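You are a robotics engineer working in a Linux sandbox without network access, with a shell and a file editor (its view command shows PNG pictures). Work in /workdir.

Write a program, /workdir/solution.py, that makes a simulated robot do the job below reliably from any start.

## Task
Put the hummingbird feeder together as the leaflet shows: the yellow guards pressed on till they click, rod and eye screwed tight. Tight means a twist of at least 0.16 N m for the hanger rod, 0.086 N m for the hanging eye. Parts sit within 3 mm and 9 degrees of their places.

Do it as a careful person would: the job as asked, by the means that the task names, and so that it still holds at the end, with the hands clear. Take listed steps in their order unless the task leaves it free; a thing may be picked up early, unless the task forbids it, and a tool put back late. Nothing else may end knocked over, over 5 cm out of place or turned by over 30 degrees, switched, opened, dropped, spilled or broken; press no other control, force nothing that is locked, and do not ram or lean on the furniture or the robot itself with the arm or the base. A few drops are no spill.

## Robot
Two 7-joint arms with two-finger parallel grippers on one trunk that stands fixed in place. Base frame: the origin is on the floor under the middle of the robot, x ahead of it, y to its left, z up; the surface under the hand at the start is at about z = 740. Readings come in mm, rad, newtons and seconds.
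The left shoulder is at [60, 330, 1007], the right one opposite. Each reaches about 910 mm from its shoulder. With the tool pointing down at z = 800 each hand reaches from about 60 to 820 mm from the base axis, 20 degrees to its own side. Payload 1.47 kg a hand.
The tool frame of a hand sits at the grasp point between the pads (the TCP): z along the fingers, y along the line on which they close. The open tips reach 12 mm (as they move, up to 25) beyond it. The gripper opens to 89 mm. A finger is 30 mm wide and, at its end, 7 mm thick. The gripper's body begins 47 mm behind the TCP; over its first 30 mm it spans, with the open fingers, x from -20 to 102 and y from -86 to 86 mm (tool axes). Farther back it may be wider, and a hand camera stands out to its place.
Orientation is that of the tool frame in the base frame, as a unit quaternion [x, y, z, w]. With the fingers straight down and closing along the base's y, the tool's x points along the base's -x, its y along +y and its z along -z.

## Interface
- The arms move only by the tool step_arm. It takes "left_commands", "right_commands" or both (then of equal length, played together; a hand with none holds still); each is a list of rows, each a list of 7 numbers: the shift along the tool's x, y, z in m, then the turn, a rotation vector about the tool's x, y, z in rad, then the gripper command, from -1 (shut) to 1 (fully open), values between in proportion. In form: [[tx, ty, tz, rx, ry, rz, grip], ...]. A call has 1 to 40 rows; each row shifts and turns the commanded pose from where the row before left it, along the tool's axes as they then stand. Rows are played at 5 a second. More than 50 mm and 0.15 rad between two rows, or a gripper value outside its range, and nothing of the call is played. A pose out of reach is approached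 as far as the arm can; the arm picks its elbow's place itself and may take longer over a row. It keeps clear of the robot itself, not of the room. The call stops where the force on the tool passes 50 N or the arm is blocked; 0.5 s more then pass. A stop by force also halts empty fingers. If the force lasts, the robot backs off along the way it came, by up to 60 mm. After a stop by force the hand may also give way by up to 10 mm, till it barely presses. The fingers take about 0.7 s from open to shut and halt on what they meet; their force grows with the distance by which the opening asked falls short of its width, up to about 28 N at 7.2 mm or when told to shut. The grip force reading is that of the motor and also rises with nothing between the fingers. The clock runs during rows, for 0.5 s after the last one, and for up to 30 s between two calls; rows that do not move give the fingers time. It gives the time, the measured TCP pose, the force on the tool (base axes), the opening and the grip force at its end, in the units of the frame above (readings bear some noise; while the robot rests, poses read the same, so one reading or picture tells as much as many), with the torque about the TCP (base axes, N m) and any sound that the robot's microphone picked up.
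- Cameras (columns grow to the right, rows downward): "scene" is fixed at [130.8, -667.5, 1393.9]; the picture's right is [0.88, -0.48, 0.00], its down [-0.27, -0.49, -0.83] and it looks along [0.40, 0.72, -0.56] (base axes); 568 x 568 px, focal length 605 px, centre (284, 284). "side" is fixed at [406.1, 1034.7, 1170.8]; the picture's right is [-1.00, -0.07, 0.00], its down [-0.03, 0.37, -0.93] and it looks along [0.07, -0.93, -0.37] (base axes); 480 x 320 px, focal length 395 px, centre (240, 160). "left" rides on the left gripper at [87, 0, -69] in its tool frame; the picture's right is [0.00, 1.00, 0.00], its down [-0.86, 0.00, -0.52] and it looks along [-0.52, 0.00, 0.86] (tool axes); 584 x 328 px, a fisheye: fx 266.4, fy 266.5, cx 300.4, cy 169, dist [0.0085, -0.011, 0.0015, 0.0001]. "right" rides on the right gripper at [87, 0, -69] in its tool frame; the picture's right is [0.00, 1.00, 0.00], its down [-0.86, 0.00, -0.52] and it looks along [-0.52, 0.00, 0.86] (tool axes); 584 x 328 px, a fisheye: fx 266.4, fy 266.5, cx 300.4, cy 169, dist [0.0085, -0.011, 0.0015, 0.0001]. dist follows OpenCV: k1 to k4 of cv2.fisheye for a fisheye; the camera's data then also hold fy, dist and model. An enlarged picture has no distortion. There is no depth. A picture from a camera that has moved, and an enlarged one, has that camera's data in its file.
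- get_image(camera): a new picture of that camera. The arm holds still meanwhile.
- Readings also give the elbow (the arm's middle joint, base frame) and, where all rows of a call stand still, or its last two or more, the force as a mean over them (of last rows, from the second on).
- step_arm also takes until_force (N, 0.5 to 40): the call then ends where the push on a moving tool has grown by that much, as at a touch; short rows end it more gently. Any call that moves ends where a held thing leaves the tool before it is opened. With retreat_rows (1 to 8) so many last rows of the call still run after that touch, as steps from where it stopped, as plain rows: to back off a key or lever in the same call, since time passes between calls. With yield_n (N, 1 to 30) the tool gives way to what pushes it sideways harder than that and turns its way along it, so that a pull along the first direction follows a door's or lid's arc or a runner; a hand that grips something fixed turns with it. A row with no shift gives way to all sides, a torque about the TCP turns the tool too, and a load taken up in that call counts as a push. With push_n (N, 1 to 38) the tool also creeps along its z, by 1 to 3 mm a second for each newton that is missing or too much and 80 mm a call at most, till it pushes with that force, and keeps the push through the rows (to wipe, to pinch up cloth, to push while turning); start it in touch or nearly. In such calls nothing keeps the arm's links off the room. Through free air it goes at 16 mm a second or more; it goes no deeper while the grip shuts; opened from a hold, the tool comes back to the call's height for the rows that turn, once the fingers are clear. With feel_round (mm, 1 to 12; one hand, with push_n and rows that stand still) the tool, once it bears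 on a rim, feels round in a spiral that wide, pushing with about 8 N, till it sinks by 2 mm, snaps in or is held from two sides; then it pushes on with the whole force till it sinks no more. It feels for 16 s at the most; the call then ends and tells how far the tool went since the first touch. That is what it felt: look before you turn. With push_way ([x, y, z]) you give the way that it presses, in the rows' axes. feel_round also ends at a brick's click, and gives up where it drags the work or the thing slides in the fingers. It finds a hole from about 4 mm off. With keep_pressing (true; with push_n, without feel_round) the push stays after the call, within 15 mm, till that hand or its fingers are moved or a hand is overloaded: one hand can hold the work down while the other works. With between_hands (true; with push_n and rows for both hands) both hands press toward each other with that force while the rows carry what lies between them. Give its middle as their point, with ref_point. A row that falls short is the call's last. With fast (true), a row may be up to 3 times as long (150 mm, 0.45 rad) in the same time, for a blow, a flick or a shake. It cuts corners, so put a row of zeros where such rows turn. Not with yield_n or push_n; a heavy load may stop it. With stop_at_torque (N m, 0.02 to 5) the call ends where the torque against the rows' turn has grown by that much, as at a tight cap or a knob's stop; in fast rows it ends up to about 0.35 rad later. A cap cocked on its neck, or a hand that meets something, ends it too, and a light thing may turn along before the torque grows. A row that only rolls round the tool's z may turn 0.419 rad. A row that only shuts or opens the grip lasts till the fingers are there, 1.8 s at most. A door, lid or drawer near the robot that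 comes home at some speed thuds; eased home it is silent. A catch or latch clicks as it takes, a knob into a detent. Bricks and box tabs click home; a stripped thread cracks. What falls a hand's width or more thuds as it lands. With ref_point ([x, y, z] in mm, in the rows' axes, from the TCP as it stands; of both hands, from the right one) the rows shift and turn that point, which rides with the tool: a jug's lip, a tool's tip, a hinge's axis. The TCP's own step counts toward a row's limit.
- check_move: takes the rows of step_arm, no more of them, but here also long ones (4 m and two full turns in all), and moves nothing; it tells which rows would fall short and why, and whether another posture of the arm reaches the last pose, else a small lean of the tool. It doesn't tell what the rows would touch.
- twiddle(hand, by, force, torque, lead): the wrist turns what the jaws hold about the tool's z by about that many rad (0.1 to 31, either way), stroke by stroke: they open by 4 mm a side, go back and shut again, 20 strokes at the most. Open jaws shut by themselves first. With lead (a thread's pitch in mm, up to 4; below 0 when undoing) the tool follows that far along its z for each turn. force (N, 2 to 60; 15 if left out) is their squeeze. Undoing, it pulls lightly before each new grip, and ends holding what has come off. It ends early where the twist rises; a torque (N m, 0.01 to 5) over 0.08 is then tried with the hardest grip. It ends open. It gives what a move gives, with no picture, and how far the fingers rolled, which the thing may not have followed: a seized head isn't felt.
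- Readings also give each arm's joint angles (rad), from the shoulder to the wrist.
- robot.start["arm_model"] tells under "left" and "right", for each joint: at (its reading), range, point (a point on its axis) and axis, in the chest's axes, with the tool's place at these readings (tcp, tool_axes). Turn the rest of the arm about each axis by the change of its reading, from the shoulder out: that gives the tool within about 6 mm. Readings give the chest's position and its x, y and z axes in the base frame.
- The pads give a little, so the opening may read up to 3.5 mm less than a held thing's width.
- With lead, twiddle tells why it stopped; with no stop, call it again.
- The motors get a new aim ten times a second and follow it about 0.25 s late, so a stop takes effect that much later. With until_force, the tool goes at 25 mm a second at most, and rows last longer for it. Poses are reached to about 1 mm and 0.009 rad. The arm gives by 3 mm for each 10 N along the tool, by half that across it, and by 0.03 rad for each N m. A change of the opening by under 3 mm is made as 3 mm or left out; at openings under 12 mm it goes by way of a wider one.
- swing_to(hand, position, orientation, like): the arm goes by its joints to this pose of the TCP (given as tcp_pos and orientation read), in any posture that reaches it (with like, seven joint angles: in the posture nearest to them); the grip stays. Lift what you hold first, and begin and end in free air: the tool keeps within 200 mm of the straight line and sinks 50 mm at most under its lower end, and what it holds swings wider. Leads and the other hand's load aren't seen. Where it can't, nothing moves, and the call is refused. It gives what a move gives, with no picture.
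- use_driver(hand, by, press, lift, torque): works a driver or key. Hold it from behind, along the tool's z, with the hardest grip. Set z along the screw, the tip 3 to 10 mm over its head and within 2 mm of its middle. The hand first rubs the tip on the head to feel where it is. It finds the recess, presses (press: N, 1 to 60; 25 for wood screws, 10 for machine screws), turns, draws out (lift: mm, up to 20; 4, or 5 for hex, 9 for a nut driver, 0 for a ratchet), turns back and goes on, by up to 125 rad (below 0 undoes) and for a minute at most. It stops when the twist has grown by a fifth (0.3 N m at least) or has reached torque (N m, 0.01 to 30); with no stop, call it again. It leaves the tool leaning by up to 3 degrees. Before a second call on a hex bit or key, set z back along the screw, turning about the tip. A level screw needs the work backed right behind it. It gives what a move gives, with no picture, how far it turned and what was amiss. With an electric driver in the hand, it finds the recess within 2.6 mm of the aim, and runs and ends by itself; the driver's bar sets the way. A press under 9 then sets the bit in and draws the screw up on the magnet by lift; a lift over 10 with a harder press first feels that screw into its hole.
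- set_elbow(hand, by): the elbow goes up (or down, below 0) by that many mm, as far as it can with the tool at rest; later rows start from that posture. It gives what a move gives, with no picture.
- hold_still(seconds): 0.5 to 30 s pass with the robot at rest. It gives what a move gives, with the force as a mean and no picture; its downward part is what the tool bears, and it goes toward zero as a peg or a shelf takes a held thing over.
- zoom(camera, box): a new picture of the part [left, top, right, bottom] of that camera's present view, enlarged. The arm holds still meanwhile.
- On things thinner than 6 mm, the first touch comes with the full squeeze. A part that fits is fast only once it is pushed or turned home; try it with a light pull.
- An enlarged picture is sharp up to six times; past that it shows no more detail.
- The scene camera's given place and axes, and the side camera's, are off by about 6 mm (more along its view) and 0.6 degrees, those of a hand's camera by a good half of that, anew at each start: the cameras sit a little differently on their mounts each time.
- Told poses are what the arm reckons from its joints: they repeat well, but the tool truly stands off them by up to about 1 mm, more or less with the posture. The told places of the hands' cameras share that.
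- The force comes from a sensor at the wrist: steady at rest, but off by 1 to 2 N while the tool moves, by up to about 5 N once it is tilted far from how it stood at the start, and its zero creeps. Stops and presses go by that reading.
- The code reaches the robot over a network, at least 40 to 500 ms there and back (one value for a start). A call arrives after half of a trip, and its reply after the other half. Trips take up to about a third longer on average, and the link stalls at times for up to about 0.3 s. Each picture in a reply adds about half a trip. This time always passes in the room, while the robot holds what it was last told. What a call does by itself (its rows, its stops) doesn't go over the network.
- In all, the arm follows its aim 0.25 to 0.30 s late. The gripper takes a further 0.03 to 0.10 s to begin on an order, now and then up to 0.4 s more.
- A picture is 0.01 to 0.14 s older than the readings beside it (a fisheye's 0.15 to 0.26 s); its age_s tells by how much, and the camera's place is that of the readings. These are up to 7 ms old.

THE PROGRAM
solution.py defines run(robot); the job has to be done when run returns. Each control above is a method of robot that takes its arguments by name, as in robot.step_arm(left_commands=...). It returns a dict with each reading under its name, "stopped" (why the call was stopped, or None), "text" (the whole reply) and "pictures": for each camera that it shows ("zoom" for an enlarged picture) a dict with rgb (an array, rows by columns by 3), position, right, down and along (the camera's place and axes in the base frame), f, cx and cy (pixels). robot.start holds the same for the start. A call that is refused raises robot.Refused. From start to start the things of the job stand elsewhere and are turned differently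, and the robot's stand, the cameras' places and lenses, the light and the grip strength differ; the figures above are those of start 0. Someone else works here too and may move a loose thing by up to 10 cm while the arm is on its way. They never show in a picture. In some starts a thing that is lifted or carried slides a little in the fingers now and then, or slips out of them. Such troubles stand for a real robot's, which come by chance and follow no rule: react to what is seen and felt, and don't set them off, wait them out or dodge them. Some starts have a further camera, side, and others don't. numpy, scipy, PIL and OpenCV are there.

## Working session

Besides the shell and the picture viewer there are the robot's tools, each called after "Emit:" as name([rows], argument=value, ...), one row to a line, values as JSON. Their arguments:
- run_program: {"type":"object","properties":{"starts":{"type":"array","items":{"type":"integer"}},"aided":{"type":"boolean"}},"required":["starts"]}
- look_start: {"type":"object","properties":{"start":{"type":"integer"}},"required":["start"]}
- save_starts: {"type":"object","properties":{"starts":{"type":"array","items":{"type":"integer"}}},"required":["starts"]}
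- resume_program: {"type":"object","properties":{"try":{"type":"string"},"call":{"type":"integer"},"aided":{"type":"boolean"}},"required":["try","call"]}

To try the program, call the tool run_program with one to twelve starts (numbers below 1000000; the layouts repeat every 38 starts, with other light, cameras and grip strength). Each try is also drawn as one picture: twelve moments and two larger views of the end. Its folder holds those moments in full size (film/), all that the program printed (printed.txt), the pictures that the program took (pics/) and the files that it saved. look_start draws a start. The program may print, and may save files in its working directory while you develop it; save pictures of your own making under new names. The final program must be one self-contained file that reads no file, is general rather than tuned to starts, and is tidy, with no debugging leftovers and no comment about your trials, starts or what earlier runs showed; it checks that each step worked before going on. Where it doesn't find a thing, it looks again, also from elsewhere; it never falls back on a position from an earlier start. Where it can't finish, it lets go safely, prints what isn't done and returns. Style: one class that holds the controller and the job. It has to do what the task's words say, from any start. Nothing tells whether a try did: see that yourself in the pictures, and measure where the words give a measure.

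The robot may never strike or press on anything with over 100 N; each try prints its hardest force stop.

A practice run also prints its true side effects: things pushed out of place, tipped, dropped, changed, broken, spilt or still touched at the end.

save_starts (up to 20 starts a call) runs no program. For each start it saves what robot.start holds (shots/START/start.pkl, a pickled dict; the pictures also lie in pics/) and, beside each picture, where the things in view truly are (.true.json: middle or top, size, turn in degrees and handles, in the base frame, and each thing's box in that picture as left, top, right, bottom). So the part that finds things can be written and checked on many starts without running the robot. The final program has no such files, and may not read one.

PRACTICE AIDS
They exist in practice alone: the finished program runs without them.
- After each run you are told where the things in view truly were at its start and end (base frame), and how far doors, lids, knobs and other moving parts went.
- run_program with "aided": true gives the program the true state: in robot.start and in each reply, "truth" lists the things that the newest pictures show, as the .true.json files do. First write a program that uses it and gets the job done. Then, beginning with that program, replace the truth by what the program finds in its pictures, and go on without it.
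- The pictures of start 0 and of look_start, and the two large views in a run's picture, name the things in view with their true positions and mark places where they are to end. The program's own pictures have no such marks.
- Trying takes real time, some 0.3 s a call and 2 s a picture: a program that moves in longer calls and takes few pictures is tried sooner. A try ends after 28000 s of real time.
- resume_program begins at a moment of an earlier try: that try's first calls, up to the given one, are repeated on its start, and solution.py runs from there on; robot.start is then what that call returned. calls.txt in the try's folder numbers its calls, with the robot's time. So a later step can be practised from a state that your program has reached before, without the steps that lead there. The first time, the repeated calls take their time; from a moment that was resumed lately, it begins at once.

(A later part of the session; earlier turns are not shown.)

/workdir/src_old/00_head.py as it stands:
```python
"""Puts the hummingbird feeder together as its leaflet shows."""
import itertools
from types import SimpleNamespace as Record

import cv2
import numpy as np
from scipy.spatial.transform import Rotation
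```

```bash
cd /workdir && cat src/00_head.py src/10_geom.py src/15_parts.py src/20_cam.py
```

```text
"""Puts the hummingbird feeder together as its leaflet shows."""
import functools
import itertools
from types import SimpleNamespace as Record

import cv2
import numpy as np
from scipy.optimize import least_squares
from scipy.spatial.transform import Rotation
# ---------------------------------------------------------------- geometry

UP = np.array([0.0, 0.0, 1.0])


def turn(axis, degrees):
    return cv2.Rodrigues(np.radians(degrees) * np.eye(3)['xyz'.index(axis)])[0]


def frame(place=(0, 0, 0), axes=None):
    T = np.eye(4)
    T[:3, 3] = place
    if axes is not None:
        T[:3, :3] = axes
    return T


def carry(T, points):
    return np.asarray(points, float) @ T[:3, :3].T + T[:3, 3]


def unit(v):
    v = np.asarray(v, float)
    return v / (np.linalg.norm(v, axis=-1, keepdims=True) + 1e-12)


def wrap(degrees, period=360.0):
    return (degrees + period / 2) % period - period / 2


def bearing(v):
    return float(np.degrees(np.arctan2(v[1], v[0])))


def heading(degrees):
    return turn('z', degrees)[:, 0]


def apart(a, b):
    return float(np.hypot(a[0] - b[0], a[1] - b[1]))


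def lean(T):
    """Angle in degrees between a frame's z axis and the vertical."""
    return float(np.degrees(np.arccos(np.clip(T[2, 2], -1, 1))))


def nudge(T, step, axes=np.eye(3)):
    """A frame shifted by step[:3] and turned about its origin by the rotation vector step[3:], along axes."""
    return frame(T[:3, 3] + axes @ step[:3], Rotation.from_rotvec(axes @ step[3:]).as_matrix() @ T[:3, :3])


def shifted(T, vector):
    return frame(T[:3, 3] + vector, T[:3, :3])


def raised(T, height):
    return shifted(T, UP * height)


def swung(T, centre, degrees):
    """A frame turned about the vertical through centre."""
    return frame(centre, turn('z', degrees)) @ frame(-centre) @ T


# ---------------------------------------------------------------- solids

def lathe(profile, colour=None, bore=0.0, T=np.eye(4), rims=None, petals=0.0):
    """A solid of revolution: (radius, height) pairs going up. rims lists those that are sharp; with
    petals, its outline is six arcs whose middles lie that far from the axis."""
    return Record(form='lathe', colour=colour, profile=np.array(profile, float), bore=bore, T=T, petals=petals,
                  rims=range(len(profile)) if rims is None else rims)


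def block(low, high, colour=None, T=np.eye(4)):
    return Record(form='block', colour=colour, low=np.array(low, float), high=np.array(high, float), T=T)


def ring(radius, wire, colour, T):
    return Record(form='ring', colour=colour, radius=radius, wire=wire, T=T)


def spokes(count):
    a = np.linspace(0, 2 * np.pi, count, endpoint=False)
    return a, np.stack([np.cos(a), np.sin(a), 0 * a], 1)


def scalloped(radius, petals, angle):
    off = (angle + np.pi / 6) % (np.pi / 3) - np.pi / 6
    return petals * np.cos(off) + np.sqrt(np.maximum((radius - petals) ** 2 - (petals * np.sin(off)) ** 2, 0))


def placed(solids, T):
    return [Record(**{**vars(solid), 'T': T @ solid.T}) for solid in solids]


def inside(solids, points):
    hit = np.zeros(points.shape[:-1], bool)
    for solid in solids:
        q = (points - solid.T[:3, 3]) @ solid.T[:3, :3]
        r = np.hypot(q[..., 0], q[..., 1])
        if solid.form == 'block':
            hit |= np.all((q > solid.low) & (q < solid.high), axis=-1)
        elif solid.form == 'ring':
            hit |= np.hypot(r - solid.radius, q[..., 2]) < 0.9 * solid.wire
        else:
            outer = np.interp(q[..., 2], solid.profile[:, 1], solid.profile[:, 0], left=-1, right=-1)
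            if solid.petals:
                outer = (outer > 0) * scalloped(outer, solid.petals, np.arctan2(q[..., 1], q[..., 0]))
            hit |= (r < outer) & (r >= solid.bore)
    return hit


def skin(solid):
    """Points spread over a solid's surface."""
    if solid.form == 'block':
        ticks = [np.linspace(a, b, 2 + int((b - a) / 6)) for a, b in zip(solid.low, solid.high)]
        return carry(solid.T, list(itertools.product(*ticks)))
    a, radial = spokes(36)
    if solid.form == 'ring':
        levels = [(solid.radius + solid.wire * x, solid.wire * z) for x, z, _ in spokes(4)[1]]
    else:
        levels = np.vstack([np.linspace(p, q, 2 + int((q[1] - p[1]) / 6))
                            for p, q in zip(solid.profile[:-1], solid.profile[1:])])
    petals = getattr(solid, 'petals', 0)
    return carry(solid.T, np.vstack([radial * (scalloped(r, petals, a)[:, None] if petals else r) + UP * z
                                     for r, z in levels]))


def solid_edges(solid, eye, gap):
    """Sharp edges and outlines of one solid seen from eye (its own frame): points, tangents, and a
    point just off each edge that lies in a neighbouring solid if the edge is only a seam."""
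    out = []
    if solid.form == 'ring':
        _, radial = spokes(int(2 * np.pi * solid.radius / gap))
        along = np.cross(UP, radial)
        across = solid.wire * unit(np.cross(along, eye - solid.radius * radial))
        return [(p, along, p, p) for p in (solid.radius * radial + across, solid.radius * radial - across)]
    if solid.form == 'block':
        for a, b, c in ((0, 1, 2), (1, 2, 0), (2, 0, 1)):
            n = max(2, int((solid.high[a] - solid.low[a]) / gap))
            for sb, sc in itertools.product((-1, 1), repeat=2):
                p = np.zeros((n, 3))
                p[:, a] = np.linspace(solid.low[a] + 0.7, solid.high[a] - 0.7, n)
                p[:, b] = solid.high[b] if sb > 0 else solid.low[b]
                p[:, c] = solid.high[c] if sc > 0 else solid.low[c]
                off = 0.3 * (sb * np.eye(3)[b] - sc * np.eye(3)[c])
                out.append((p, np.tile(np.eye(3)[a], (n, 1)), p + off, p - off))
        return out
    profile = solid.profile
    rims = [(*profile[i], 1) for i in solid.rims if profile[i, 0] > 0]
    if solid.bore:
        rims += [(solid.bore, profile[0, 1], -1), (solid.bore, profile[-1, 1], -1)]
    for r, z, side in rims:
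        a, radial = spokes(int(np.clip(2 * np.pi * r / gap, 12, 120)))
        p = radial * (scalloped(r, solid.petals, a)[:, None] if solid.petals and side > 0 else r) + UP * z
        beside = p + 0.3 * side * radial + UP * (-0.1 if z == profile[-1, 1] else 0.1)
        out.append((p, unit(np.roll(p, -1, axis=0) - np.roll(p, 1, axis=0)), beside, beside))
    for (r0, z0), (r1, z1) in zip(profile[:-1], profile[1:]):
        if z1 - z0 < 1.5 or solid.petals:
            continue
        cosine = (r0 + (r1 - r0) / (z1 - z0) * (eye[2] - z0)) / (np.hypot(eye[0], eye[1]) + 1e-9)
        if abs(cosine) >= 1:
            continue
        u = np.linspace(0, 1, max(2, int((z1 - z0) / gap)) + 2)[1:-1, None]
        for a in np.arctan2(eye[1], eye[0]) + np.array([-1, 1]) * np.arccos(cosine):
            radial = np.array([np.cos(a), np.sin(a), 0])
            low, high = radial * r0 + UP * z0, radial * r1 + UP * z1
            p = low + u * (high - low)
            out.append((p, np.tile(unit(high - low), (len(p), 1)), p + 0.3 * radial, p + 0.3 * radial))
    return out


def hidden(solids, points, eye):
    """Which points have a solid between them and the eye."""
    toward = unit(eye - points)
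    hit = inside(solids, points[:, None] + toward[:, None] * np.geomspace(0.5, 110, 44)[None, :, None]).any(axis=1)
    for solid in solids:
        if solid.form == 'lathe':       # the samples above can pass through a thin plate
            axis = solid.T[:3, 2]
            run = (solid.profile[:, 1].mean() - (points - solid.T[:3, 3]) @ axis) / (toward @ axis + 1e-9)
            hit |= (run > 3) & inside([solid], points + run[:, None] * toward)
    return hit


def visible_edges(solids, eye, gap, screens=()):
    """Points and tangents of the edges that show from eye; screens are further solids in the way."""
    pieces = []
    for solid in solids:
        for p, t, a, b in solid_edges(solid, (eye - solid.T[:3, 3]) @ solid.T[:3, :3], gap):
            pieces.append(np.hstack([carry(solid.T, p), t @ solid.T[:3, :3].T,
                                     carry(solid.T, a), carry(solid.T, b)]))
    p, t, a, b = np.split(np.vstack(pieces), 4, axis=1)
    keep = ~(inside(solids, a) | inside(solids, b))
    p, t = p[keep], t[keep]
    keep = ~hidden(list(solids) + list(screens), p, eye)
    return p[keep], t[keep]
# ---------------------------------------------------------------- the parts
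# Each part's frame lies in the middle of its underside, z up its hole; a perch's arm runs along x,
# and the eye's ring faces along y. Lengths are in mm.

PORT_RADIUS, POST_RADIUS = 47.0, 78.0       # where the cover's round and square pegs stand
PLATE, HUB_TOP, PORT_TOP, POST_TOP = 4.0, 20.0, 24.0, 18.5
RIM, STUD_TOP = 35.7, 68.0
FLOWER_TOP, GUARD_TOP, MOAT_TOP, COLLAR_TOP, ROD_TOP = 10.0, 14.0, 24.0, 96.0, 129.0
MAT_THICKNESS = 6.0
QUARTERS = [frame(axes=turn('z', 90 * k)) for k in range(4)]

UPRIGHT, LYING, UPSET = np.eye(3), turn('y', 90) @ turn('z', 90), turn('x', 180)


def kind_of_part(count, solids, beads, handles, rests, rights):
    """solids is its look; beads are the cylinders (x, y, bottom, top, radius) that it takes up;
    handles are (width, bottom, top, degrees between grips) of the stretches that can be gripped;
    rests are (attitude, degrees after which its look repeats, step) of the ways that it can lie;
    rights is the lean, in degrees, from which it safely falls back upright."""
    skins = [skin(solid) for solid in solids]
    points = np.vstack(skins + [np.zeros(3)])
    hulls = [skin(lathe([(r, low), (r, high)], T=frame([x, y, 0]))) for x, y, low, high, r in beads]
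    return Record(count=count, solids=solids, skins=skins, points=points, hulls=hulls, colour=solids[0].colour,
                  middle=(points.min(axis=0) + points.max(axis=0)) / 2, beads=np.array(beads, float),
                  size=np.linalg.norm(np.ptp(points, axis=0)) / 2, handles=handles, rests=rests, rights=rights)


KINDS = {
    'basin': kind_of_part(
        1, [lathe([(82, RIM - 1), (82, RIM - 0.7)], 'white', bore=80.3, rims=[1]),
            lathe([(9, 3), (7, 35)], 'white'),
            lathe([(3.9, 35), (3.9, STUD_TOP - 1.6), (2.85, STUD_TOP)], 'yellow', rims=[2])],
        [(0, 0, 0, RIM, 82), (0, 0, RIM, STUD_TOP, 7)],
        [(7.8, 40, 66, 15)], [(UPRIGHT, 1, 1)], 8),
    'cover': kind_of_part(
        1, [lathe([(92, 0.6), (92, PLATE - 0.6)], 'red'), lathe([(14, PLATE), (14, HUB_TOP)], 'red', bore=4.5)]
        + [lathe([(3.9, PLATE), (3.9, PORT_TOP - 2), (3.25, PORT_TOP)], 'red', rims=[2],
                 T=T @ frame([PORT_RADIUS, 0, 0])) for T in QUARTERS]
        + [block([POST_RADIUS - 2.75, -2.75, PLATE], [POST_RADIUS + 2.75, 2.75, POST_TOP], 'red', T)
           for T in QUARTERS],
        [(0, 0, 0, PLATE, 92), (0, 0, PLATE, HUB_TOP, 14)]
        + [(*r * T[:2, 0], PLATE, top, 4) for T in QUARTERS
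           for r, top in ((PORT_RADIUS, PORT_TOP), (POST_RADIUS, POST_TOP))],
        [(28, 7, HUB_TOP, 15)], [(UPRIGHT, 90, 5)], 8),
    'flower': kind_of_part(
        4, [lathe([(18, 0.4), (18, 7.4), (16.1, 9.4)], 'white', bore=4.45, petals=8)],
        [(0, 0, 0, FLOWER_TOP, 18)],
        [(34, 1.5, 8, 60)], [(UPRIGHT, 60, 12), (UPSET, 60, 12), (LYING, 360, 15)], 30),
    'guard': kind_of_part(
        4, [lathe([(8.47, 0), (8.47, 11.5), (5.95, GUARD_TOP)], 'yellow'),
            lathe([(1.7, 14.1), (1.7, 14.11)], rims=[1]), lathe([(4.2, -0.11), (4.2, -0.1)], rims=[0])],
        [(0, 0, 0, GUARD_TOP, 8.5)],
        [(17, 2.5, 11.5, 15)], [(UPRIGHT, 1, 1), (UPSET, 1, 1), (LYING, 360, 15)], 22),
    'perch': kind_of_part(
        4, [block([-7.15, -7.15, 0], [7.15, 7.15, 14.4], 'black'), block([-3.25, -3.25, 14.5], [3.25, 3.25, 14.51]),
            block([6, -2.7, 0], [30.5, 2.7, 4.2], 'black'),
            lathe([(1, -22), (2.45, -20), (2.45, 20), (1, 22)], 'black', rims=[],
                  T=frame([31.3, 0, 2.45], turn('x', 90)))],
        [(0, 0, 0, 14.4, 9.5), (13, 0, 0, 5, 4), (22, 0, 0, 5, 4)] + [(31, y, 0, 5, 4) for y in range(-18, 19, 6)],
        [(14.4, 2.5, 14.4, 180), (14.4, 6, 14.4, 90)], [(UPRIGHT, 360, 8)], 18),
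    'rod': kind_of_part(
        1, [lathe([(11.8, 0), (11.8, 20), (4.4, 25)], 'red'), lathe([(4.4, 25), (4.4, COLLAR_TOP - 2.5)], 'yellow'),
            lathe([(8.9, COLLAR_TOP - 2.5), (8.9, COLLAR_TOP)], 'yellow'),
            lathe([(2.95, COLLAR_TOP), (2.95, ROD_TOP - 1.2), (2, ROD_TOP)], 'yellow', rims=[2])],
        [(0, 0, 0, 25, 12), (0, 0, 93, COLLAR_TOP, 9)] + [(0, 0, z, z + 13, 5) for z in range(25, 117, 13)],
        [(6, 99, 128, 15), (23.6, 1, 20, 15)], [(UPRIGHT, 1, 1), (LYING, 360, 5)], 3),
    'moat': kind_of_part(
        1, [lathe([(25, 0), (25, MOAT_TOP)], 'red', bore=22.4),
            lathe([(6.55, 0), (6.55, MOAT_TOP)], 'red', bore=3.45, rims=[1]), lathe([(23, 0.1), (23, 2.5)], rims=[])],
        [(0, 0, 0, MOAT_TOP, 25)],
        [(50, 6, MOAT_TOP, 15)], [(UPRIGHT, 1, 1), (UPSET, 1, 1), (LYING, 360, 15)], 30),
    'eye': kind_of_part(
        1, [lathe([(10.6, 0), (10.6, 16), (4.5, 20)], 'black', rims=[0, 1]),
            lathe([(3.15, -0.11), (3.15, -0.1)], rims=[0]), ring(11, 1.7, 'yellow', frame([0, 0, 29.3], turn('x', 90)))],
        [(0, 0, 0, 18, 10.7), (0, 0, 18, 42, 11)],
        [(3.4, 22, 41, 180), (21, 1, 16, 15)], [(LYING, 360, 10), (UPRIGHT, 180, 15)], 19),
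}


def resting(kind, axes, place, ground):
    """The frame of a part that rests on the ground with these axes, its middle over place."""
    model = KINDS[kind]
    return frame([*(place[:2] - (axes @ model.middle)[:2]), ground - (model.points @ axes[2]).min()], axes)


def middle(part):
    return carry(part.T, KINDS[part.kind].middle)


def columns(kind, T):
    """The upright cylinders (x, y, bottom, top, radius) that hold a part with this frame."""
    x, y, low, high, radius = KINDS[kind].beads.T
    centre, half = carry(T, np.stack([x, y, (low + high) / 2], 1)), (high - low) / 2
    cosine, sine = abs(T[2, 2]), np.hypot(T[0, 2], T[1, 2])
    rise = half * cosine + radius * sine
    return np.column_stack([centre[:, :2], centre[:, 2] - rise, centre[:, 2] + rise, np.hypot(radius, half * sine)])
# ---------------------------------------------------------------- pictures

def make_view(picture, floor, mount):
    """A picture with its camera, in heights above floor; mount is the camera's true frame within its told one."""
    axes = np.array([picture['right'], picture['down'], picture['along']], float).T
    told = frame(picture['position'] - UP * floor, Rotation.from_matrix(axes).as_matrix())
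    return Record(rgb=np.asarray(picture['rgb']), told=told, T=told @ mount,
                  f=picture['f'], centre=np.array([picture['cx'], picture['cy']], float) - 0.5,
                  dist=picture.get('dist'), tone=None, screens=[])


def project(view, points, T=None):
    T = view.T if T is None else T
    q = (np.asarray(points, float) - T[:3, 3]) @ T[:3, :3]
    if view.dist is None:
        return view.centre + view.f * q[..., :2] / np.maximum(q[..., 2:], 1e-3)
    r = np.linalg.norm(q[..., :2], axis=-1, keepdims=True) + 1e-9
    a = np.arctan2(r, q[..., 2:])
    return view.centre + view.f * a * np.polyval([*view.dist[::-1], 1], a * a) * q[..., :2] / r


def sight(view, pixels):
    """Unit rays through pixels, in the base frame."""
    q = (np.asarray(pixels, float) - view.centre) / view.f
    r = np.linalg.norm(q, axis=-1, keepdims=True) + 1e-9
    a = np.arctan(r) if view.dist is None else r / np.polyval([*view.dist[::-1], 1], r * r)
    return np.concatenate([np.sin(a) * q / r, np.cos(a)], axis=-1) @ view.T[:3, :3].T


def on_level(view, pixels, z):
    ray = sight(view, pixels)
    return view.T[:3, 3] + ray * (z - view.T[2, 3]) / np.minimum(ray[..., 2:], -1e-3)


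def in_picture(view, pixels, border=2):
    height, width = view.rgb.shape[:2]
    return np.all((pixels >= border) & (pixels <= np.array([width, height]) - 1 - border), axis=-1)


def all_pixels(view):
    return np.dstack(np.indices(view.rgb.shape[:2])[::-1])


def sample(image, pixels):
    flat = np.asarray(pixels, np.float32).reshape(-1, 2)
    rows = -(-len(flat) // 1000)
    grid = np.resize(flat, (rows, 1000, 2))
    out = cv2.remap(image, grid, None, cv2.INTER_LINEAR, borderMode=cv2.BORDER_REPLICATE)
    return out.reshape(rows * 1000, -1)[:len(flat)].reshape(*np.shape(pixels)[:-1], -1)


def tone(view):
    """The picture as smoothed log colour, in which a change of hue counts for more than a shadow."""
    if view.tone is None:
        logs = np.log(cv2.GaussianBlur(view.rgb.astype(np.float32), (0, 0), 1.0) + 25)
        grey = logs.mean(axis=2, keepdims=True)
        view.tone = 2 * logs - 1.3 * grey
    return view.tone


def edge_normals(view, points, tangents):
    pixels = project(view, points)
    along = unit(project(view, points + 0.1 * tangents) - pixels)
    return pixels, np.stack([-along[:, 1], along[:, 0]], 1)


def nearest_edges(view, pixels, normals, span):
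    """Along each normal, the offset in pixels of the best edge within span, and its strength."""
    offsets = np.arange(-int(span) - 2, int(span) + 3)
    line = sample(tone(view), pixels[:, None] + normals[:, None] * offsets[None, :, None])
    slope = np.linalg.norm(line[:, 2:] - line[:, :-2], axis=2)
    before, here, after = slope[:, :-2], slope[:, 1:-1], slope[:, 2:]
    offsets = offsets[2:-2]
    merit = ((here >= before) & (here > after)) * np.sqrt(here) * np.exp(-(offsets / span) ** 2 * 1.5)
    best = merit.argmax(axis=1)
    before, here, after, merit = (a[np.arange(len(best)), best] for a in (before, here, after, merit))
    fraction = np.clip(0.5 * (before - after) / np.minimum(before - 2 * here + after, -1e-9), -0.5, 0.5)
    return offsets[best] + fraction, here * (merit > 0) * in_picture(view, pixels, span)


def edge_fit(views, place, guess, spread, spans=(1.6, 1.0, 0.6, 0.4), gap=1.2):
    """Refines the parameters guess so that a model's edges fall on those in the pictures.
    place(parameters, view) gives the solids, their frame and the camera's frame; spread is how far
    each parameter may be off; spans are the search widths in mm. Gives the parameters and the
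    share of the edges that were met."""
    x, spread = np.array(guess, float), np.array(spread, float)
    steps = np.diag(spread * 1e-3)
    share = 0.0
    for stage, span in enumerate(spans):
        if stage in (0, len(spans) - 2):
            models = []
            for view in views:
                solids, T, camera = place(x, view)
                back = np.linalg.inv(T)
                models.append(visible_edges(solids, carry(back, camera[:3, 3]), gap, placed(view.screens, back)))
        for _ in range(3):
            rows, misses, weights, met = [], [], [], []
            for view, (points, tangents) in zip(views, models):
                if len(points) < 8:
                    continue
                _, T, camera = place(x, view)
                seen = Record(**{**vars(view), 'T': camera, 'tone': tone(view)})
                pixels, normals = edge_normals(seen, carry(T, points), tangents @ T[:3, :3].T)
                scale = view.f / np.linalg.norm(carry(T, points).mean(axis=0) - camera[:3, 3])
                width = max(2.0, span * scale)
                offset, strength = nearest_edges(seen, pixels, normals, width)
                moved = [place(x + step, view) for step in steps]
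                rows.append(np.stack([((project(view, carry(M, points), C) - pixels) * normals).sum(axis=1)
                                      for _, M, C in moved], 1) / (1e-3 * scale))
                misses.append(offset / scale)
                weights.append(np.clip(strength / 0.15, 0, 1) ** 2 / (1 + (offset / (0.4 * width)) ** 2) ** 2)
                met.append(((np.abs(offset) < max(1.0, 0.3 * scale)) & (strength > 0.035))[in_picture(view, pixels)])
            if not rows:
                return x, 0.0
            J, miss, weight = np.vstack(rows), np.concatenate(misses), np.concatenate(weights)
            x = x + spread * np.linalg.solve(J.T @ (J * weight[:, None]) + np.eye(len(x)),
                                             J.T @ (miss * weight) - (x - guess) / spread)
            met = np.concatenate(met)
            share = float(met.sum() / max(len(met), 8))
    return x, share


def edge_field(view, shrink):
    """Edge direction (as a doubled angle) times a saturating strength, in a shrunken picture."""
    small = cv2.resize(tone(view), None, fx=shrink, fy=shrink, interpolation=cv2.INTER_AREA)
    gx, gy = (cv2.Sobel(small, cv2.CV_32F, dx, 1 - dx) / 4 for dx in (1, 0))
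    field = np.dstack([(gx * gx - gy * gy).sum(axis=2), 2 * (gx * gy).sum(axis=2)])
    field /= (gx * gx + gy * gy).sum(axis=2, keepdims=True) + 0.07 ** 2
    return cv2.GaussianBlur(field, (0, 0), 0.8)


def edge_search(view, solids, frames, span, grain=0.45, normal=UP, gap=1.5):
    """Slides the model's edges over the picture, by up to span mm from each of the frames and across
    normal. Gives (score, frame) for each, the best first."""
    scale = view.f / np.linalg.norm(frames[0][:3, 3] - view.T[:3, 3])
    shrink = min(1.0, 1 / (scale * grain))
    reach = int(np.ceil(span * scale * shrink))
    field = cv2.copyMakeBorder(edge_field(view, shrink), *[reach] * 4, cv2.BORDER_CONSTANT)
    found = []
    for T in frames:
        back = np.linalg.inv(T)
        points, tangents = visible_edges(solids, carry(back, view.T[:3, 3]), gap, placed(view.screens, back))
        points = carry(T, points)
        pixels, normals = edge_normals(view, points, tangents @ T[:3, :3].T)
        seen = in_picture(view, pixels, 2 / shrink)
        if seen.sum() < 12:
            found.append((0.0, T))
            continue
        cells = np.round((pixels[seen] + 0.5) * shrink - 0.5).astype(int)
        (nx, ny), low, high = normals[seen].T, cells.min(axis=0), cells.max(axis=0)
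        stencil = np.zeros((*(high - low + 1)[::-1], 2), np.float32)
        np.add.at(stencil, tuple((cells - low).T[::-1]), np.stack([nx * nx - ny * ny, 2 * nx * ny], 1))
        window = field[low[1]:high[1] + 2 * reach + 1, low[0]:high[0] + 2 * reach + 1]
        _, score, _, where = cv2.minMaxLoc(cv2.matchTemplate(window, stencil, cv2.TM_CCORR))
        middle = points[seen].mean(axis=0)
        ray = sight(view, project(view, middle) + (np.array(where) - reach) / shrink)
        shift = view.T[:3, 3] + ray * ((middle - view.T[:3, 3]) @ normal) / (ray @ normal) - middle
        found.append((score / (seen.sum() + 8), frame(T[:3, 3] + shift, T[:3, :3])))
    return sorted(found, key=lambda pair: -pair[0])
```

```bash
cd /workdir && cat src/30_find.py src/40_hand.py
```

```text
# ---------------------------------------------------------------- finding parts

def mat_colour(view):
    """The mat's colour in a picture, or None where it hardly shows."""
    r, g, b = np.moveaxis(view.rgb[::3, ::3].astype(float) + 4, 2, 0)
    teal = (g > 1.15 * r) & (b > 1.05 * r) & (g > 40)
    return np.median(np.stack([r[teal], g[teal], b[teal]]), axis=1) if teal.mean() > 0.05 else None


def colour_masks(view, mat):
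    """Which pixels have which colour, judged against the mat's so that the light doesn't matter."""
    r, g, b = np.moveaxis(np.log((cv2.GaussianBlur(view.rgb.astype(np.float32), (0, 0), 0.8) + 4) / mat), 2, 0)
    warmth, yellowness = r - g, g - b
    red = warmth > 0.7 + 0.9 * np.maximum(yellowness, 0)
    yellow = (yellowness > 0.35) & (yellowness > 1.9 * (warmth - 0.25)) & (g > -1.6)
    grey = (warmth > 0.2) & (warmth < 0.47) & (yellowness < 0.16)
    black = (grey & (g < -0.45)) | ((g < -0.9) & (warmth > 0.1) & (warmth < 0.5)) | (g < -1.5)
    return {'red': red, 'yellow': yellow, 'white': grey & (g > -0.35), 'black': black & ~red & ~yellow,
            'mat': (warmth < 0.2) & (np.abs(yellowness) < 0.2) & (g > -1.3)}


def paint(view, clouds, grow=0):
    """The pixels covered by the convex hulls of these clouds of points."""
    mask = np.zeros(view.rgb.shape[:2], np.uint8)
    for points in clouds:
        pixels = np.clip(project(view, points), -4000, 4000)
        cv2.fillConvexPoly(mask, cv2.convexHull(np.round(pixels * 4).astype(np.int32)), 1, shift=2)
    return (cv2.dilate(mask, np.ones((2 * grow + 1,) * 2, np.uint8)) if grow else mask) > 0


def outline(view, kind, T):
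    """The pixels that a part covers with its main colour."""
    model = KINDS[kind]
    return paint(view, [carry(T, points) for solid, points in zip(model.solids, model.skins)
                        if solid.colour == model.colour])


def surroundings(view, part, margin):
    """The pixels within margin mm of all that a part takes up."""
    grow = int(np.ceil(margin * view.f / np.linalg.norm(middle(part) - view.T[:3, 3])))
    return paint(view, [carry(part.T, hull) for hull in KINDS[part.kind].hulls], grow)


def overlap(view, masks, kind, T):
    """How well a part's outline and the patch of its colour there agree, from 0 to 1."""
    colour = KINDS[kind].colour
    others = [carry(T, points) for solid, points in zip(KINDS[kind].solids, KINDS[kind].skins)
              if solid.colour not in (colour, None)]
    open_view = ~paint(view, others + [skin(screen) for screen in view.screens])
    drawn = outline(view, kind, T) & open_view
    _, labels = cv2.connectedComponents((masks[colour] & open_view).astype(np.uint8))
    patch = np.isin(labels, np.unique(labels[drawn])) & (labels > 0)
    return (drawn & patch).sum() / max((drawn | patch).sum(), 1)


def refine(view, solids, frames, span, spread, axes=np.eye(3)):
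    """The frame, near one of frames, at which a model fits a picture best, and how well it does."""
    T = edge_search(view, solids, frames, span)[0][1]
    step, share = edge_fit([view], lambda x, seen: (solids, nudge(T, x, axes), seen.T), np.zeros(6), spread)
    return nudge(T, step, axes), share


def freedom(T, level=True):
    """How far a resting part's place and turn may be off a first guess, in mm and rad."""
    if not level:
        return (2, 2, 3, 0.15, 0.15, 0.15)
    return (2, 2, 0.05, 1e-5, 1e-5, 0.1) if abs(T[2, 2]) > 0.99 else (2, 2, 0.5, 0.02, 0.02, 0.1)


def kinds_for(colour, area):
    """The kinds of part that a patch of this colour and area (mm²) may belong to."""
    if area > 6000:
        return {'white': ['basin'], 'red': ['cover']}.get(colour, [])
    return {'white': ['flower'], 'red': ['moat', 'rod'], 'yellow': ['guard'], 'black': ['perch', 'eye']}[colour]


def identify(view, masks, kinds, ray, ground, level):
    """The kind, frame and quality of the part that best explains what lies along a ray."""
    best = (None, None, 0.0)
    for kind in kinds:
        model = KINDS[kind]
        body = np.vstack([points for solid, points in zip(model.solids, model.skins) if solid.colour == model.colour])
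        body = (body.min(axis=0) + body.max(axis=0)) / 2 if kind != 'basin' else UP * RIM
        for rank, (attitude, period, step) in enumerate(model.rests):
            frames = []
            for yaw in range(0, period, step):
                T = resting(kind, turn('z', yaw) @ attitude, np.zeros(3), ground)
                centre = carry(T, body)
                T[:3, 3] += view.T[:3, 3] + ray * (centre[2] - view.T[2, 3]) / ray[2] - centre
                frames.append(T)
            T, share = refine(view, model.solids, frames, min(8 + model.size / 2, 45), freedom(frames[0], level))
            quality = share * overlap(view, masks, kind, T) * (0.85 if rank else 1.0)
            if quality > best[2]:
                best = (kind, T, quality)
            if quality > 0.65:
                return best
    return best
# ---------------------------------------------------------------- the hands

HANDS = ('left', 'right')
FULLY_OPEN = 88.8
PAD_HALF, PAD_LENGTH = 15.0, 35.0
TOOL_LENGTH, WRIST_OFFSET, ARM_REACH = 247.0, 76.0, 634.0
ROLL_RANGE = 150.0          # degrees that the hand may turn either way from facing away from its shoulder


def tool_axes(yaw, pitch=0.0):
    """Fingers down, the camera standing out toward yaw; a pitch above 0 raises the camera."""
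    return turn('z', yaw) @ np.diag([1.0, -1.0, -1.0]) @ turn('y', pitch)


def tool_swing(T):
    """The rotation vector that leans a tool off the vertical."""
    axis = np.cross(-UP, T[:3, 2])
    return unit(axis) * np.arctan2(np.linalg.norm(axis), -T[2, 2])


def tool_yaw(T):
    """A tool's yaw once its swing is taken out."""
    return bearing(T[:2, 0] + T[:2, 2] * T[2, 0] / (1 - T[2, 2]))


def tip_reach(opening):
    """How far the fingertips stand beyond the TCP."""
    return np.sqrt(55.0 ** 2 - (opening / 2 - 9) ** 2) - 29.9


def finger_solids(opening):
    half, tip = opening / 2, tip_reach(opening)
    return [block([-16.5, min(side * (half + a), side * (half + b)), -47],
                  [16.5, max(side * (half + a), side * (half + b)), tip - back])
            for side in (-1, 1) for a, b, back in ((-0.5, 10, -1.5), (9, 18, 9), (17, 34, 40))]


@functools.lru_cache(None)
def hand_balls(opening):
    """Balls (x, y, z, radius) in the tool's frame that outline the gripper, its camera and the wrist."""
    half, tip = opening / 2, tip_reach(opening)
    balls = [(x, side * (half + out), tip - back, 0) for x in np.linspace(-PAD_HALF, PAD_HALF, 7) for side in (-1, 1)
             for out, back in ((0, 0), (4, 0), (7.5, 0), (9, 11), (16, 17), (17, 33), (30, 40), (41, 50))]
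    balls += [(x, y, -57, 10) for x in (-10, 10) for y in np.linspace(-half - 32, half + 32, 9)]
    balls += [(x, y, z, 10) for x in (30, 50, 70, 92) for y in (-25, 0, 25) for z in (-57, -85)]
    balls += [(0, 0, -115, 44), (0, 0, -150, 50), (0, 0, -190, 55), (0, 0, -240, 68)]
    return np.array(balls, float)


def hand_columns(T, opening):
    balls = hand_balls(round(opening))
    centre, radius = carry(T, balls[:, :3]), balls[:, 3]
    return np.column_stack([centre[:, :2], centre[:, 2] - radius, centre[:, 2] + radius, radius])


def gaps(movers, standing):
    """For each pair of a moving and a standing column: the gap sideways, and that from above."""
    sideways = np.hypot(movers[:, None, 0] - standing[:, 0], movers[:, None, 1] - standing[:, 1])
    return sideways - movers[:, None, 4] - standing[:, 4], movers[:, None, 2] - standing[:, 3]


def clearance(movers, standing):
    """The least gap between two sets of columns; one from above counts more, as heights are better known."""
    sideways, above = gaps(movers, standing)
    return np.maximum(sideways, 5 * above).min(initial=100.0)


def jaw_opening(width):
    """The opening with which to come at a thing of this width."""
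    return min(FULLY_OPEN, max(width + 12, 20))


def grips(part, ground, pitches):
    """Ways to grip a resting part with the jaws closing level, whatever is around it. hold is the
    tool's frame within the part's; the cost grows with the pitch and with a grip near a pad's edge."""
    model, axis, back = KINDS[part.kind], part.T[:3, 2], np.linalg.inv(part.T)
    points = carry(part.T, model.points)
    standing = abs(axis[2]) > 0.7
    found = []
    for rank, (width, low, high, step) in enumerate(model.handles):
        line = carry(part.T, UP * np.arange(low, high + 0.1, 0.5)[:, None])
        if standing:
            yaws, tips = bearing(part.T[:, 0]) + np.arange(0, 360, step), line[:, 2].min()
        elif step <= 60:
            yaws, tips = bearing(axis) + np.array([0, 180]), line[:, 2].min() - 9
        else:
            continue
        tip, tips = tip_reach(width), max(tips, ground + 1.5)
        for pitch, shift in itertools.product(pitches, np.arange(-24, 25, 2)):
            for index, yaw in enumerate(yaws):
                axes = tool_axes(yaw, pitch)
                T = frame(line.mean(axis=0) + shift * heading(yaw) - tip * axes[:, 2], axes)
                T[2, 3] += tips - (T[2, 3] + tip * axes[2, 2] - PAD_HALF * abs(axes[2, 0]))
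                if index == 0 or step > 60 or not standing:
                    x, _, z = ((line - T[:3, 3]) @ axes).T
                    held = (np.abs(x) < PAD_HALF) & (z < tip) & (z > tip - PAD_LENGTH)
                    sound = held.sum() >= 10 and fits_between_jaws((points - T[:3, 3]) @ axes, width)
                    cost = sound and (rank + abs(pitch) / 12 + abs(x[held].mean()) / 5 + 20 / held.sum())
                if sound:
                    found.append(Record(hold=back @ T, handle=rank, width=width, cost=cost))
    return sorted(found, key=lambda grip: grip.cost)


def fits_between_jaws(points, width):
    """Whether a part's points (in the tool's frame) keep out of the closing fingers and the palm."""
    x, y, z = np.abs(points[:, 0]), np.abs(points[:, 1]), points[:, 2]
    behind = tip_reach(width) - z
    outer = jaw_opening(width) / 2 + np.interp(behind, [0, 11, 17, 33, 50], [9, 10, 17, 18, 42])
    fingers = (x < PAD_HALF + 1.5) & (behind > -1) & (y > width / 2 + 1.0) & (y < outer)
    palm = (z < -41) & (points[:, 0] > -26) & (points[:, 0] < 106) & (y < 60)
    return not (fingers | palm).any()


def landings(kind, choices, wanted, play):
    """Those grips with which the wrist can tip a part to within play degrees of the wanted lean and
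    set it down; landing is the tool's pose for that, with the part over the origin."""
    for grip in choices:
        best = None
        for pitch in range(-30, 67, 3):
            axes = tool_axes(0, pitch) @ grip.hold[:3, :3].T
            off = abs(lean(axes) - wanted)
            if off <= play:
                T = resting(kind, axes, np.zeros(3), 0.0) @ grip.hold
                drop = max(0.0, 1.2 - hand_columns(T, grip.width)[:, 2].min())
                cost = grip.cost + off / 6 + drop + abs(pitch) / 15
                if drop < 8 and (best is None or cost < best.cost):
                    best = Record(**{**vars(grip), 'cost': cost, 'landing': raised(T, drop)})
        if best:
            yield best
```

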